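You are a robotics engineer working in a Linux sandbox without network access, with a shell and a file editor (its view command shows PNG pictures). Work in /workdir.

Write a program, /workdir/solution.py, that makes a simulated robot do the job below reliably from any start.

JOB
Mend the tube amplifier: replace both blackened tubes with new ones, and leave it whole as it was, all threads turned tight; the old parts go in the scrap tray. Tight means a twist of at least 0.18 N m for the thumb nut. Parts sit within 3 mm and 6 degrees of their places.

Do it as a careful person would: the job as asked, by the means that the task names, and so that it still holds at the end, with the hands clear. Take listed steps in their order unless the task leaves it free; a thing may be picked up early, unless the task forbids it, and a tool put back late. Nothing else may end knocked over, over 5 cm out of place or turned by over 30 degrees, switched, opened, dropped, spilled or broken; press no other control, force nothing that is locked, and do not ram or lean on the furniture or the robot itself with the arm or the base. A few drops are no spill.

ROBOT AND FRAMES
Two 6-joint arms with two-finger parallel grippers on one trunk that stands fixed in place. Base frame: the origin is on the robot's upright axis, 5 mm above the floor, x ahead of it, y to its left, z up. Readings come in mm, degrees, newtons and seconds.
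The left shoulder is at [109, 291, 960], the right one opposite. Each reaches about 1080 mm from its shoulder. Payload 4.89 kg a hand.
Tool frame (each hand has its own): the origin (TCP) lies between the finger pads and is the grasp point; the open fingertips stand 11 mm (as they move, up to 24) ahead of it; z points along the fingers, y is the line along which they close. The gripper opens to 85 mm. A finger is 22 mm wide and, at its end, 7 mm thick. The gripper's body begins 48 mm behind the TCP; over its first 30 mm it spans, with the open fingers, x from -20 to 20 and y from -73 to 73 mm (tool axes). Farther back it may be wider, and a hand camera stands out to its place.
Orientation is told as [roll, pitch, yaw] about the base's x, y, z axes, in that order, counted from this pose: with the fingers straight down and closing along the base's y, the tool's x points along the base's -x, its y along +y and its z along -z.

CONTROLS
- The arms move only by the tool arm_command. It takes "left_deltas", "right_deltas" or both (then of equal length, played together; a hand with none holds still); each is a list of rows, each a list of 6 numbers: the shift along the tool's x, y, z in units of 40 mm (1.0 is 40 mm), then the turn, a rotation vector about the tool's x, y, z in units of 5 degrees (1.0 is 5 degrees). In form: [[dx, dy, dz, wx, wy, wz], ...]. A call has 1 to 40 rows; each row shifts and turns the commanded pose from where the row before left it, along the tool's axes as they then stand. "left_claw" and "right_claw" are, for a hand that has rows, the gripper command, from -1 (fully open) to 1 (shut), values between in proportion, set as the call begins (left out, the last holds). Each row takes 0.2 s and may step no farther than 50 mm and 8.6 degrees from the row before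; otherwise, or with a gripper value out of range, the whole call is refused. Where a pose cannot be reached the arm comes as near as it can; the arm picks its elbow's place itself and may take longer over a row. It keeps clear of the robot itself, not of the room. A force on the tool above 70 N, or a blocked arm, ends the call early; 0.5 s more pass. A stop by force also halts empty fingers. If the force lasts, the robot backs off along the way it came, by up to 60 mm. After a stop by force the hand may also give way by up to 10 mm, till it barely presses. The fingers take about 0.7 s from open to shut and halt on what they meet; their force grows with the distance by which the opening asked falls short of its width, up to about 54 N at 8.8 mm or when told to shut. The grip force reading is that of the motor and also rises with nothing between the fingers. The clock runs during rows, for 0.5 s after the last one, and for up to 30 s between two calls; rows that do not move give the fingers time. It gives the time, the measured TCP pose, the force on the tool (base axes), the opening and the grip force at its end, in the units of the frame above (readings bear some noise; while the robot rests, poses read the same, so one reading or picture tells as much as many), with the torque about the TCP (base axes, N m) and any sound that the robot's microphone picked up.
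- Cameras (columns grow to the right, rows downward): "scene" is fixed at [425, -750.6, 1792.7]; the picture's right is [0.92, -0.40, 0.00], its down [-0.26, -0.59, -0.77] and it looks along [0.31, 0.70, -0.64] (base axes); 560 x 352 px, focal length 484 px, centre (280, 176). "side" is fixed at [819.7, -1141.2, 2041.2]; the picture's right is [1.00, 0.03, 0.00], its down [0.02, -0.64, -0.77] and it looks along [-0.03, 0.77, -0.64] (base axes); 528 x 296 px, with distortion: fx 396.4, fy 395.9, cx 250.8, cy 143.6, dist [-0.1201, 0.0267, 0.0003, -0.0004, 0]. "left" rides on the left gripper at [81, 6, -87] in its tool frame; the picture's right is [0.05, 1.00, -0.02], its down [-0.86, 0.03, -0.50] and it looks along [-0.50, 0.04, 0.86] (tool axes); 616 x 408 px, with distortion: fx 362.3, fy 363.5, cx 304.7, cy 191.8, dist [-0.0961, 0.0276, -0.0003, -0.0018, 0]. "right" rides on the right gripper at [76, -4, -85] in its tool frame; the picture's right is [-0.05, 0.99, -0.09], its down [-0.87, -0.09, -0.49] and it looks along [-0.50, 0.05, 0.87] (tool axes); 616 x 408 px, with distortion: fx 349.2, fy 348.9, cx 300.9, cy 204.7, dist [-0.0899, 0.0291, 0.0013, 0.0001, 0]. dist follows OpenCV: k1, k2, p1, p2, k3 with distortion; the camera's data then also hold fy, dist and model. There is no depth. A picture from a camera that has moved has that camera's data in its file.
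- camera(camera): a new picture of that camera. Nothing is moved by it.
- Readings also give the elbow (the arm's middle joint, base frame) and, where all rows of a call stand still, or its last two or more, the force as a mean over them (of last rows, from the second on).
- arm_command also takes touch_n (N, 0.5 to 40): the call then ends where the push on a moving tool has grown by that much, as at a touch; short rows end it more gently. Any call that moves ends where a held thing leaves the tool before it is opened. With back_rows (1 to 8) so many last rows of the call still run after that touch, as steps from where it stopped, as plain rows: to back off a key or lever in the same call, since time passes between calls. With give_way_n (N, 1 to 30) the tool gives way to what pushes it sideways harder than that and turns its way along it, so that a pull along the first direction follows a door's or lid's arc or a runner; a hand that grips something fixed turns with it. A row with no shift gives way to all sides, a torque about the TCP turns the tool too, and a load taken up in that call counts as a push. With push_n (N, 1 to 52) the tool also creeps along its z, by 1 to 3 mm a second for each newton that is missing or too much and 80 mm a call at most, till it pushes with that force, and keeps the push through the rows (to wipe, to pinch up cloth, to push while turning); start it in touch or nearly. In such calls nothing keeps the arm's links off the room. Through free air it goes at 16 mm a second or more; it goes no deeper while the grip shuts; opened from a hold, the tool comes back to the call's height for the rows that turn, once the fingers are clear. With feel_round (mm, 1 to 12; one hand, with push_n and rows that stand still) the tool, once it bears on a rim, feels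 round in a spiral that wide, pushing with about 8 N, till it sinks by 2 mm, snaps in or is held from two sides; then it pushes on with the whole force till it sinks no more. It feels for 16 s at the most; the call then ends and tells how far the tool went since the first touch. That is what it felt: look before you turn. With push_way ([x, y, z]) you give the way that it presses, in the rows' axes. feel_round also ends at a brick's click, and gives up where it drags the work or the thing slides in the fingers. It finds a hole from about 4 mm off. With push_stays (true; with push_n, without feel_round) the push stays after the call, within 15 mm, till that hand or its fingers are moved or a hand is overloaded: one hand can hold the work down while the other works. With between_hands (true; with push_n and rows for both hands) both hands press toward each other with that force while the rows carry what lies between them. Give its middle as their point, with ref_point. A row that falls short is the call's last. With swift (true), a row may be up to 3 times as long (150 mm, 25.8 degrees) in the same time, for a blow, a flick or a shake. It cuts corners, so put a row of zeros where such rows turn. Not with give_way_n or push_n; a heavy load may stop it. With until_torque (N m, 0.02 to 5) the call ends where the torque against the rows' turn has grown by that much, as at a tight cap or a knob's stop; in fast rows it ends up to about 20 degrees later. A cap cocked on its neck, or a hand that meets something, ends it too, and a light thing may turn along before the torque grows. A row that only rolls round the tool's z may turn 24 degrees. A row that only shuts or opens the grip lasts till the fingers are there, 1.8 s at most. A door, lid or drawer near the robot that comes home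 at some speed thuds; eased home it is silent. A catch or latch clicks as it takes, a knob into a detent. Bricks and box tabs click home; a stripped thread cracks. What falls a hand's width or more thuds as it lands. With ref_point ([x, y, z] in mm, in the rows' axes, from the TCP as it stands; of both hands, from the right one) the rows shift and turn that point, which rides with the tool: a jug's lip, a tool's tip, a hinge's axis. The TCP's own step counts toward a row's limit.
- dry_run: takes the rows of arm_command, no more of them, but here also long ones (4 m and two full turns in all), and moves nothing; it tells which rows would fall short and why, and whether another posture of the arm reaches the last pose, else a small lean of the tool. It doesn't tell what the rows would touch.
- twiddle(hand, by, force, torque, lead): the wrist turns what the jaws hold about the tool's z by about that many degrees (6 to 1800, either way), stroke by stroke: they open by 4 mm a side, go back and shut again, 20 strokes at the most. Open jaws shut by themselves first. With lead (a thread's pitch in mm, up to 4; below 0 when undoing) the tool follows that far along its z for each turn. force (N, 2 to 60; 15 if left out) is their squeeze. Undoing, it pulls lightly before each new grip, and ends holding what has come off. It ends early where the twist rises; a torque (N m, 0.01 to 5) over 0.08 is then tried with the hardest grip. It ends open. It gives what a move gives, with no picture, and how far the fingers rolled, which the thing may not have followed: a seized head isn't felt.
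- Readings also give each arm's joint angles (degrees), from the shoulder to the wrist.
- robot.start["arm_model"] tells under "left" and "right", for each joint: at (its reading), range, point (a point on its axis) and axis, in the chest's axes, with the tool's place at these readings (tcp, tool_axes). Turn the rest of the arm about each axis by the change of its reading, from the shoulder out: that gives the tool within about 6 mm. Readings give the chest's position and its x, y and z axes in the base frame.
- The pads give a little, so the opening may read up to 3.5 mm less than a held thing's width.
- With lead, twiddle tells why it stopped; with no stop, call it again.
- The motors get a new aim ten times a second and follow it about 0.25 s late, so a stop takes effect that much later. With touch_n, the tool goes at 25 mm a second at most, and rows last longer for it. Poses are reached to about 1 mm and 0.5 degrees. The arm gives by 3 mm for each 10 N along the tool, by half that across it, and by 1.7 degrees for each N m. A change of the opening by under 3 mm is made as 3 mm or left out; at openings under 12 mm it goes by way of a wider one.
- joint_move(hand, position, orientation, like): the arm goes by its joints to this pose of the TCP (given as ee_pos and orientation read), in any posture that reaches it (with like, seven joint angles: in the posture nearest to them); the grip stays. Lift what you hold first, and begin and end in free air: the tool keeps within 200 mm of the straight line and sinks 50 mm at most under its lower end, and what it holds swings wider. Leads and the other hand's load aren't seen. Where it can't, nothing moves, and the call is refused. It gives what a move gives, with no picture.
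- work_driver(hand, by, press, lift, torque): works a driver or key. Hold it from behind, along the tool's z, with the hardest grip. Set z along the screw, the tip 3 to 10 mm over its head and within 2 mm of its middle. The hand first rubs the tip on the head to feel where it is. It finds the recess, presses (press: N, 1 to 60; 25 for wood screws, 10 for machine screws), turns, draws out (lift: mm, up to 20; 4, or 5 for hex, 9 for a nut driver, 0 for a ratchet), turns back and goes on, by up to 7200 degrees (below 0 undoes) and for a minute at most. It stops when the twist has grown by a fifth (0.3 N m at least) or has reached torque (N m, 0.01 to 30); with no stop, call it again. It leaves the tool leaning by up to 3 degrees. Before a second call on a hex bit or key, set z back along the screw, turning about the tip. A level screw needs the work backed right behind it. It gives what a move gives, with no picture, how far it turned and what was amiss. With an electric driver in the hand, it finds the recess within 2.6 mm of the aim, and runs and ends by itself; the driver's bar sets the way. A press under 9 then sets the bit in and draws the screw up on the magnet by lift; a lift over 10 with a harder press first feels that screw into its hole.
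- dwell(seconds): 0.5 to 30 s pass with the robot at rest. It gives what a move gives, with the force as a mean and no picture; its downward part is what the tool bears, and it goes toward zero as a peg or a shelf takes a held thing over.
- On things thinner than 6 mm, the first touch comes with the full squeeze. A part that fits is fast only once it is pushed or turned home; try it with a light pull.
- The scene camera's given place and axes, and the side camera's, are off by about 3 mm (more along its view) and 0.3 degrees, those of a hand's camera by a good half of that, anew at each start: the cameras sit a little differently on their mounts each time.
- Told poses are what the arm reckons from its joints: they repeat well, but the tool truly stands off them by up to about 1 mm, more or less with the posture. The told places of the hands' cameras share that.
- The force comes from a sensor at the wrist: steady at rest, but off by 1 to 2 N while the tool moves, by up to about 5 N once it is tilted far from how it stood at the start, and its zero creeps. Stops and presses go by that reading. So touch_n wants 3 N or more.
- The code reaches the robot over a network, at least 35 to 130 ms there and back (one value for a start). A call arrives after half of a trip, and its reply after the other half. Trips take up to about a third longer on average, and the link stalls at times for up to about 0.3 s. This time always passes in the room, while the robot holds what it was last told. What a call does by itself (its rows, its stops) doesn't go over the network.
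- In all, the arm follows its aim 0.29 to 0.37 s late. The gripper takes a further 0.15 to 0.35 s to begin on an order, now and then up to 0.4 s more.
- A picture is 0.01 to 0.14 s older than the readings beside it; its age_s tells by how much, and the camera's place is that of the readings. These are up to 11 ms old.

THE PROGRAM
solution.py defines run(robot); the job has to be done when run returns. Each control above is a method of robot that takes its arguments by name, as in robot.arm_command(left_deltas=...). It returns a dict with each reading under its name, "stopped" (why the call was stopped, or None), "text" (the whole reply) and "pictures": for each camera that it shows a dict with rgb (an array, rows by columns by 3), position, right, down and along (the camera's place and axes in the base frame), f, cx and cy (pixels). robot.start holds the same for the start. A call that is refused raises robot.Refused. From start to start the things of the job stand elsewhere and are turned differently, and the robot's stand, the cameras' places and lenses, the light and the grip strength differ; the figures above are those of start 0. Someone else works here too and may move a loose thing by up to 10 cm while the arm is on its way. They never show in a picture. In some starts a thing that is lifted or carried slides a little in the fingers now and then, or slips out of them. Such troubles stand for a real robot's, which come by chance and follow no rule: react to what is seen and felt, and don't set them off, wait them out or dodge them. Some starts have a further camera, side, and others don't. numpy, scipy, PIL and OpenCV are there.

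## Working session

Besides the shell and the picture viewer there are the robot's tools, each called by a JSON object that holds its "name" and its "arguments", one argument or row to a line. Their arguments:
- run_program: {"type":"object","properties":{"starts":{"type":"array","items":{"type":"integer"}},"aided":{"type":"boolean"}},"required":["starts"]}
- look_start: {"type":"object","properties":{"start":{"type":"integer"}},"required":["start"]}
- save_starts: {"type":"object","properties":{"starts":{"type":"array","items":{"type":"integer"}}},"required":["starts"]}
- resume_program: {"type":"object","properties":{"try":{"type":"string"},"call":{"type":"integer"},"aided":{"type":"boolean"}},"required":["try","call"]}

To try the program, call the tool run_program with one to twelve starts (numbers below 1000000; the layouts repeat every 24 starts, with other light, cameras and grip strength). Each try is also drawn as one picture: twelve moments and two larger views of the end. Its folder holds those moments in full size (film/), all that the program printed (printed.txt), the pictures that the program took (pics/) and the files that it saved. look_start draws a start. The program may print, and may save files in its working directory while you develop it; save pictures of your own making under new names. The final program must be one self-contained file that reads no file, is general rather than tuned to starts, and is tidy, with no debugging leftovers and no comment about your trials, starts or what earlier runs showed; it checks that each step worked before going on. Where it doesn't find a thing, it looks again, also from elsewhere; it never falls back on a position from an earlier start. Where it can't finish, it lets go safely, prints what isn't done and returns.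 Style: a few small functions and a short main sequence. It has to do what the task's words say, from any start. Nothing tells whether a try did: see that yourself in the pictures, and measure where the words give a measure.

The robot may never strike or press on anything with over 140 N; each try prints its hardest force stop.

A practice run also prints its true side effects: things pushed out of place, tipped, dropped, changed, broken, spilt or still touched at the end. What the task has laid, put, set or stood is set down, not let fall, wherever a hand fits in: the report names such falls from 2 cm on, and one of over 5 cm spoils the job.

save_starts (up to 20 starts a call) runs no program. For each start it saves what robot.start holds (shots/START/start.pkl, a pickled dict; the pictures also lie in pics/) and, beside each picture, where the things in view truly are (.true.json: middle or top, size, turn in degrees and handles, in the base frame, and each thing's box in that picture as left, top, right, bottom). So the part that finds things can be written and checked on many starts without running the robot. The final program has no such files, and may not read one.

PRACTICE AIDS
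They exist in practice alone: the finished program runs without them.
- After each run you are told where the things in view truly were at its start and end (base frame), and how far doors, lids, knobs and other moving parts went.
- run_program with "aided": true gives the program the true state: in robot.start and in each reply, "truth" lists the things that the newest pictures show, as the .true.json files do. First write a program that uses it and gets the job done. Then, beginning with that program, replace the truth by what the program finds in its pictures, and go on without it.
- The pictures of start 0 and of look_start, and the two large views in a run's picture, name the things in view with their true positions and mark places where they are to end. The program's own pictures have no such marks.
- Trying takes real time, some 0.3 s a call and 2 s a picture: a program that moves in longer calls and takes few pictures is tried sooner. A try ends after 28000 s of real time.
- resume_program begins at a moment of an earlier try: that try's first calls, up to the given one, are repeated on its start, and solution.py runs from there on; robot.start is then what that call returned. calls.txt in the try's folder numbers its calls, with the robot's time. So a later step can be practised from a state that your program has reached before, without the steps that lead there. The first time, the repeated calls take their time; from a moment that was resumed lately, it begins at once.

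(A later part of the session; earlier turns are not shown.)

View /workdir/v/a.png

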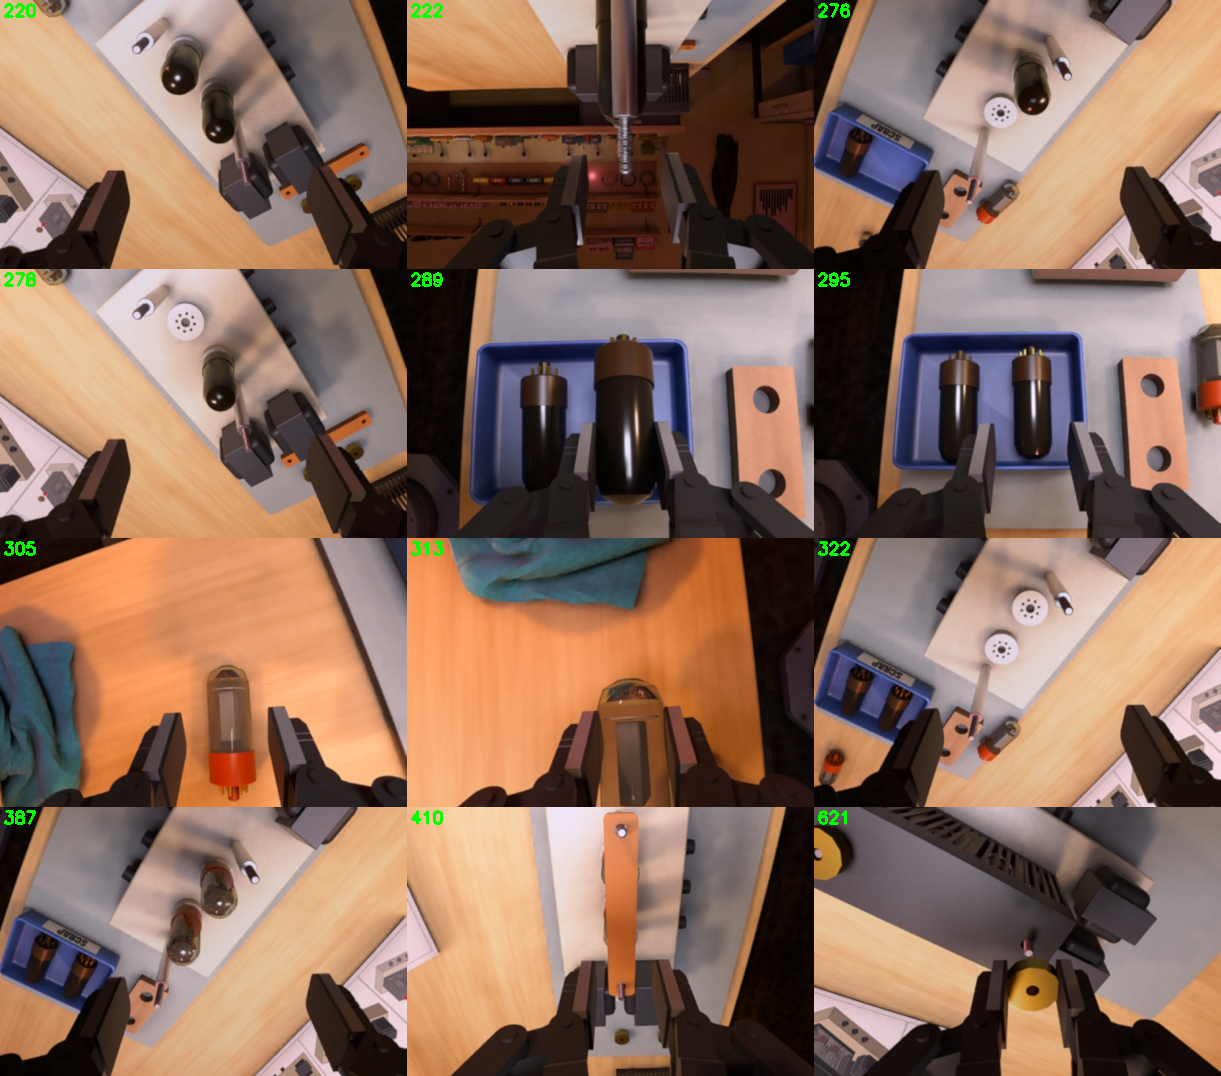

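View /workdir/runs/060_start205/film.png

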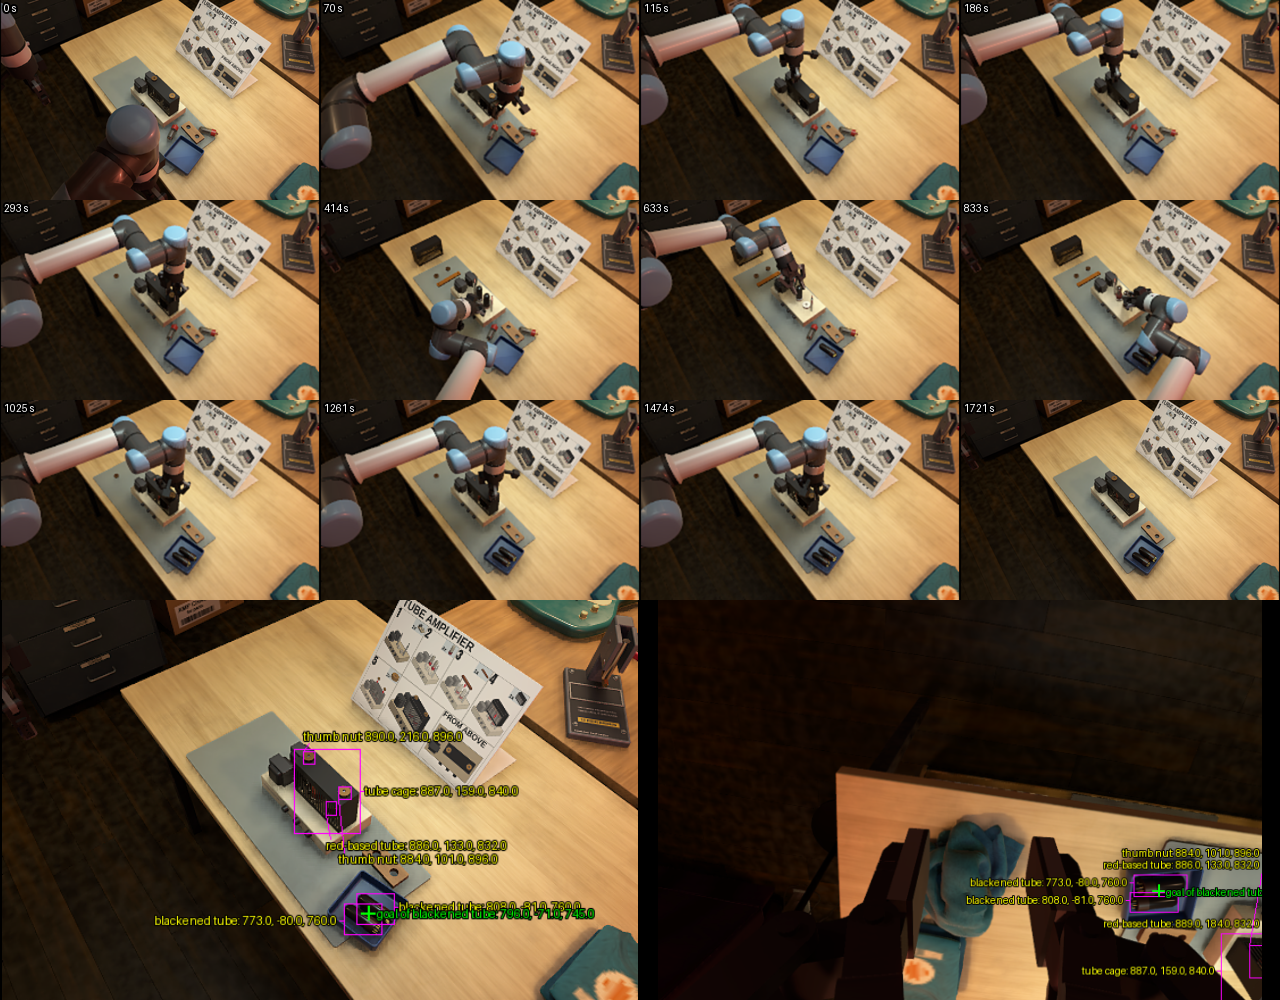

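View /workdir/runs/060_start196/film.png

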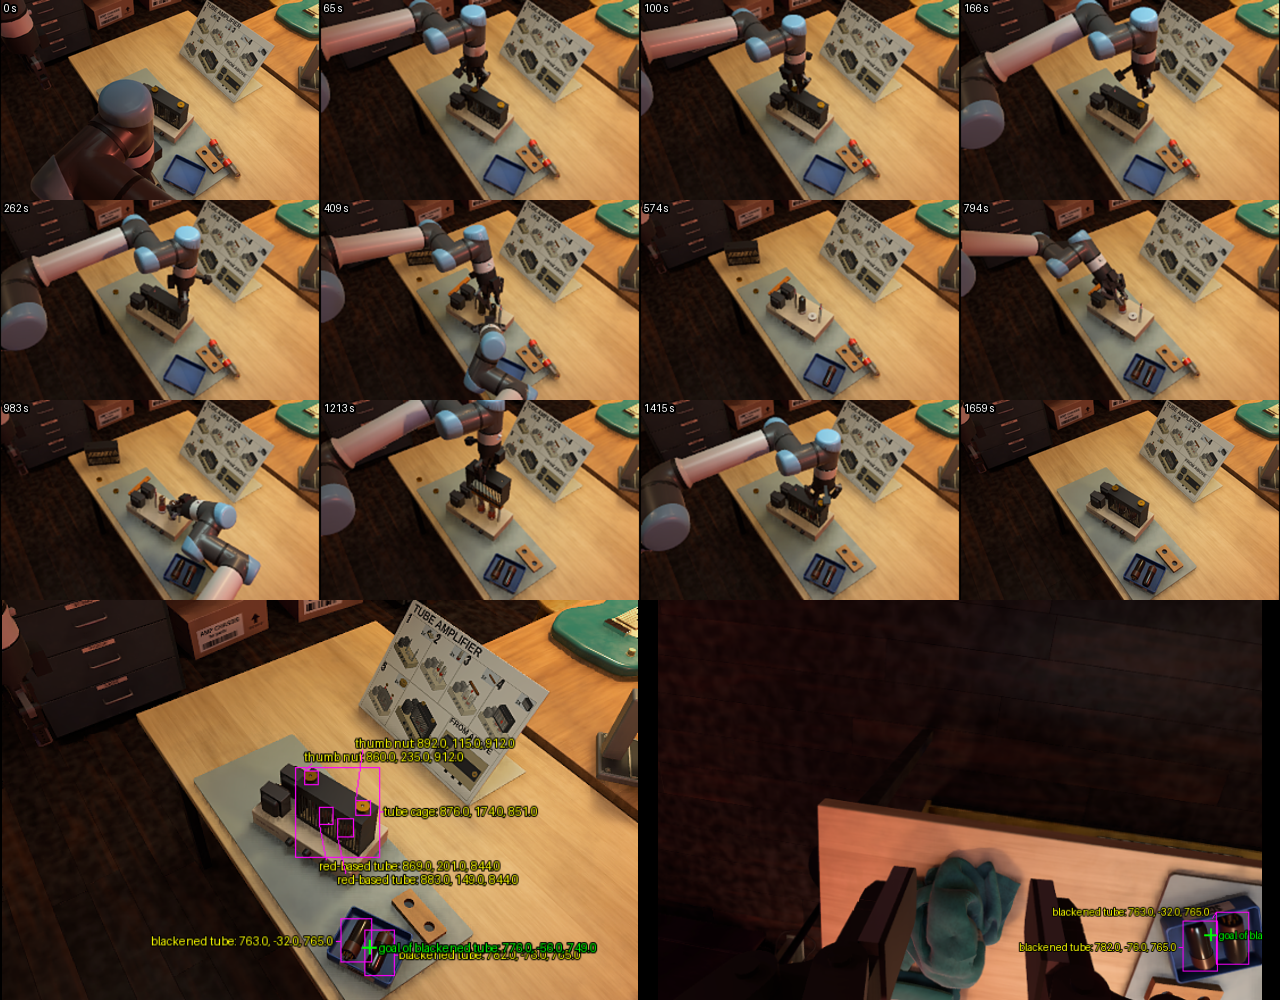

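View /workdir/runs/060_start193/film.png

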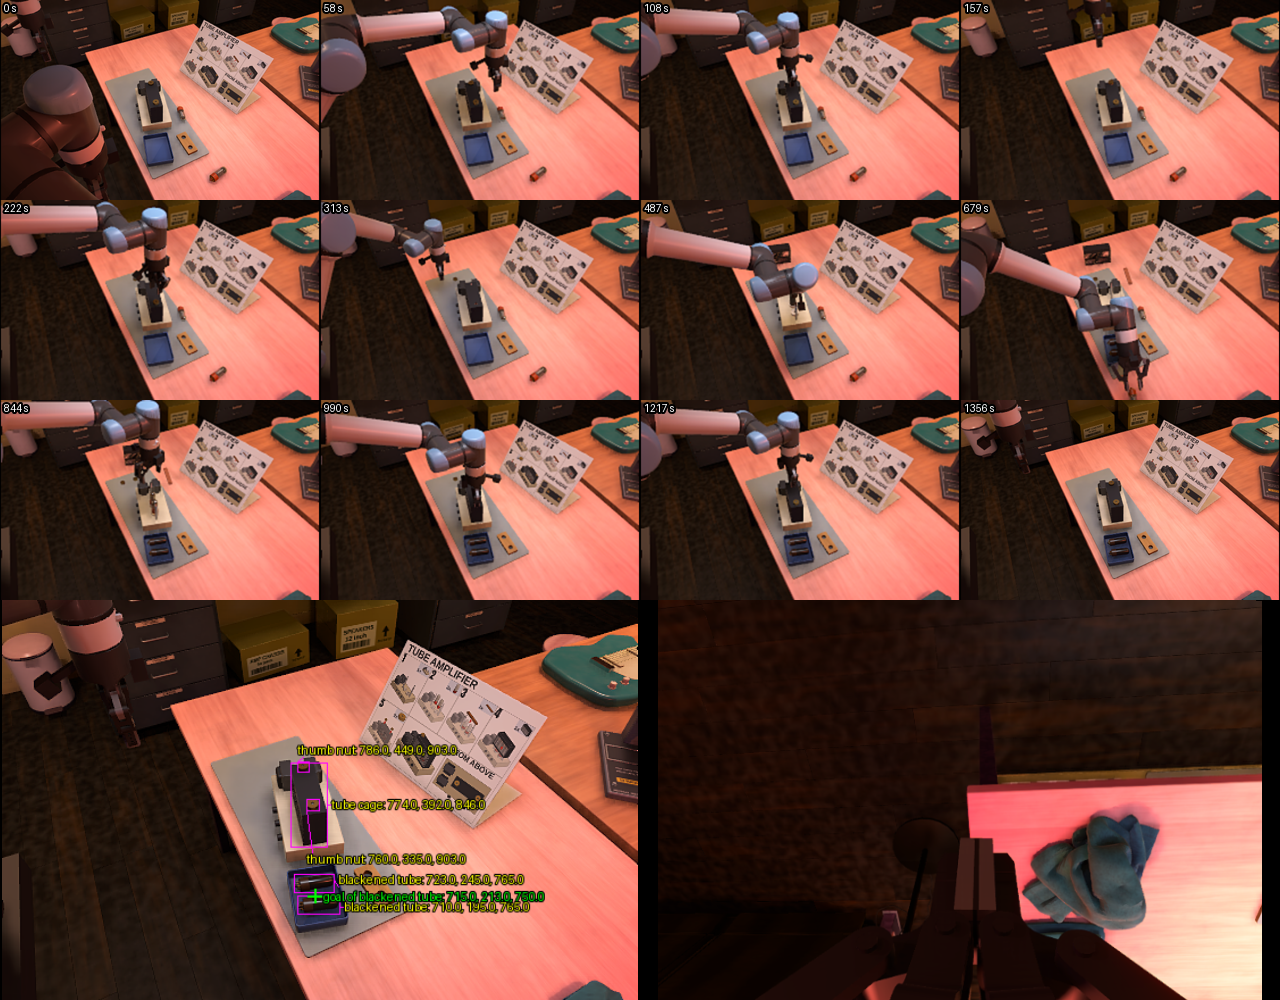

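View /workdir/runs/060_start194/film.png

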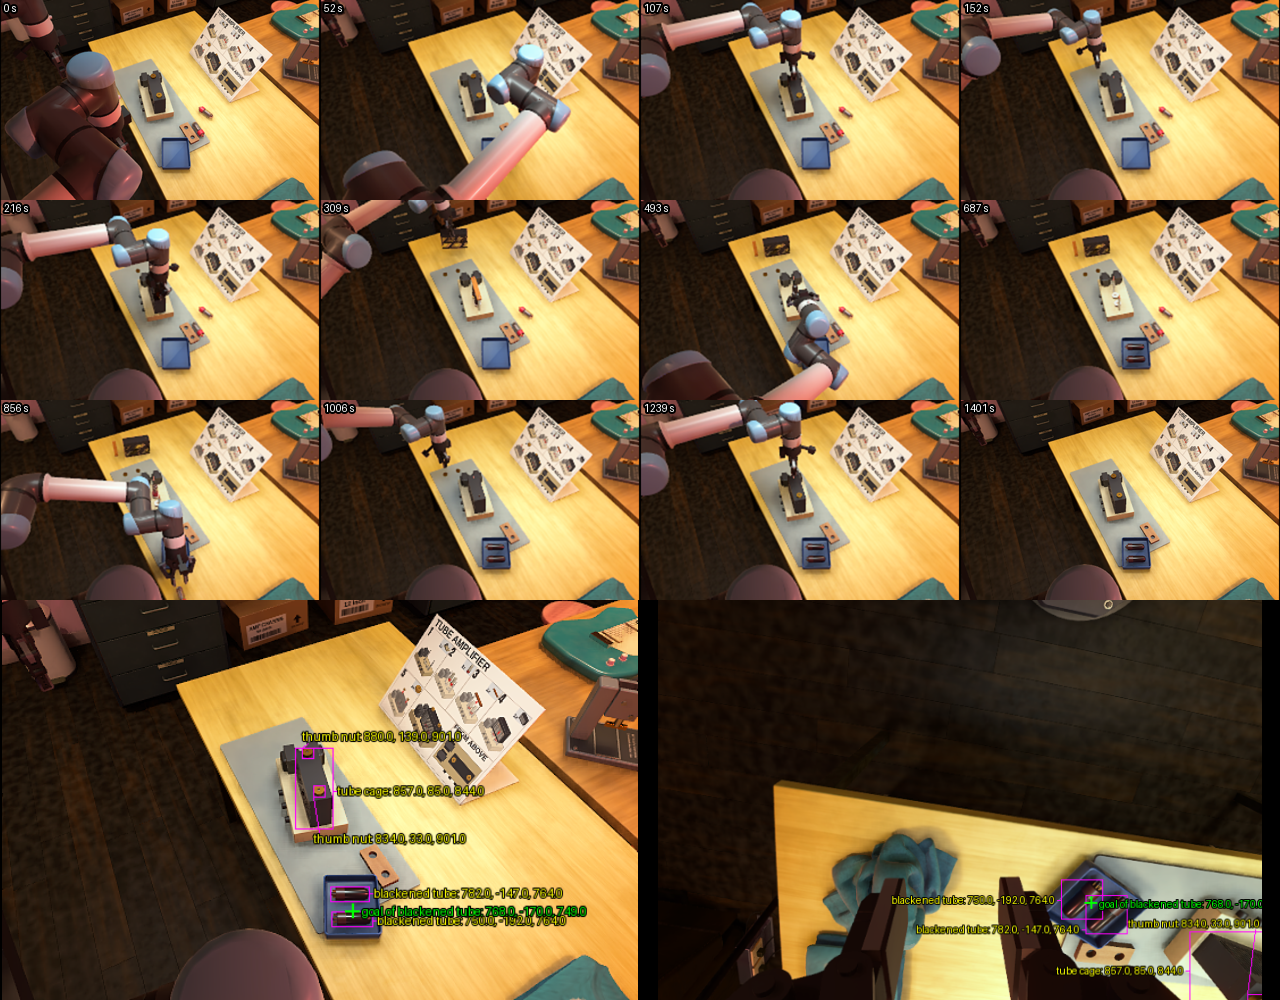

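```bash
cd /workdir && python3 -m py_compile solution.py && echo compiles; grep -n -i -E "truth|open\(|imwrite|imread|pickle|np\.load|np\.save|debug|TODO|trial|start [0-9]|run [0-9]|sleep" solution.py; echo ---; grep -n -E "^(import|from) |print\(" solution.py; echo ---; tail -60 solution.py; for d in runs/060_start*; do cmp -s solution.py $d/solution.py && echo -n "same "; done
```

```text
compiles
---
5:from contextlib import suppress
6:from functools import lru_cache
7:from itertools import product
8:from operator import itemgetter
10:import cv2
11:import numpy as np
12:from scipy import ndimage
13:from scipy.optimize import least_squares
14:from scipy.spatial.transform import Rotation
1686:            print("Trying anew, as", trouble)
1698:        print("The amplifier is mended.")
1701:        print("Giving up, as %s. Not done: %s." % (trouble, undone or "the whole job"))
---
        grasp(bench, hand, tube, pose, hold)
        tube.pull(hand, 26, 2)
        tube.enter(hand, pose @ hand.hold)
        release(hand)
        tube.pose = bench.chassis.pose @ tube.seat
        bench.withdraw()
    return True


def scrap(bench, tube):
    for each in (*bench.twins(tube), tube):
        if not each.fitted:
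            bench.locate(each)
    if not bench.tray.contains(tube):
        bench.measure_chassis()
        bring(bench, tube, bench.tray_places)
    bench.locate(bench.tray)
    return bench.tray.contains(tube)


def mount(bench, part):
    bench.measure_chassis()
    bring(bench, part, bench.seats)
    return part.fitted


def work(bench, action, part):
    """Do a step till it has worked, putting things right after a mishap."""
    mishap, part.mishaps = False, 0
    for tries in range(12):
        part.tries = tries
        try:
            if mishap:
                recover(bench)
                bench.withdraw()
                mishap = False
            if action(bench, part):
                return
        except Trouble as trouble:
            print("Trying anew, as", trouble)
            mishap, part.mishaps = True, part.mishaps + 1
    raise Trouble("the %s cannot be brought to its place" % part.name)


def run(robot):
    bench, steps = Bench(robot), []
    try:
        steps = survey(bench)
        while steps:
            work(bench, *steps[0])
            del steps[0]
        print("The amplifier is mended.")
    except Trouble as trouble:
        undone = ", ".join("%s the %s" % (action.__name__, part.name) for action, part in steps)
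        print("Giving up, as %s. Not done: %s." % (trouble, undone or "the whole job"))
        with suppress(Trouble):
            recover(bench)
    if bench.chassis and not bench.hand.part:
        with suppress(Trouble):
            bench.withdraw()
same same same same same same same same same same same same 
```

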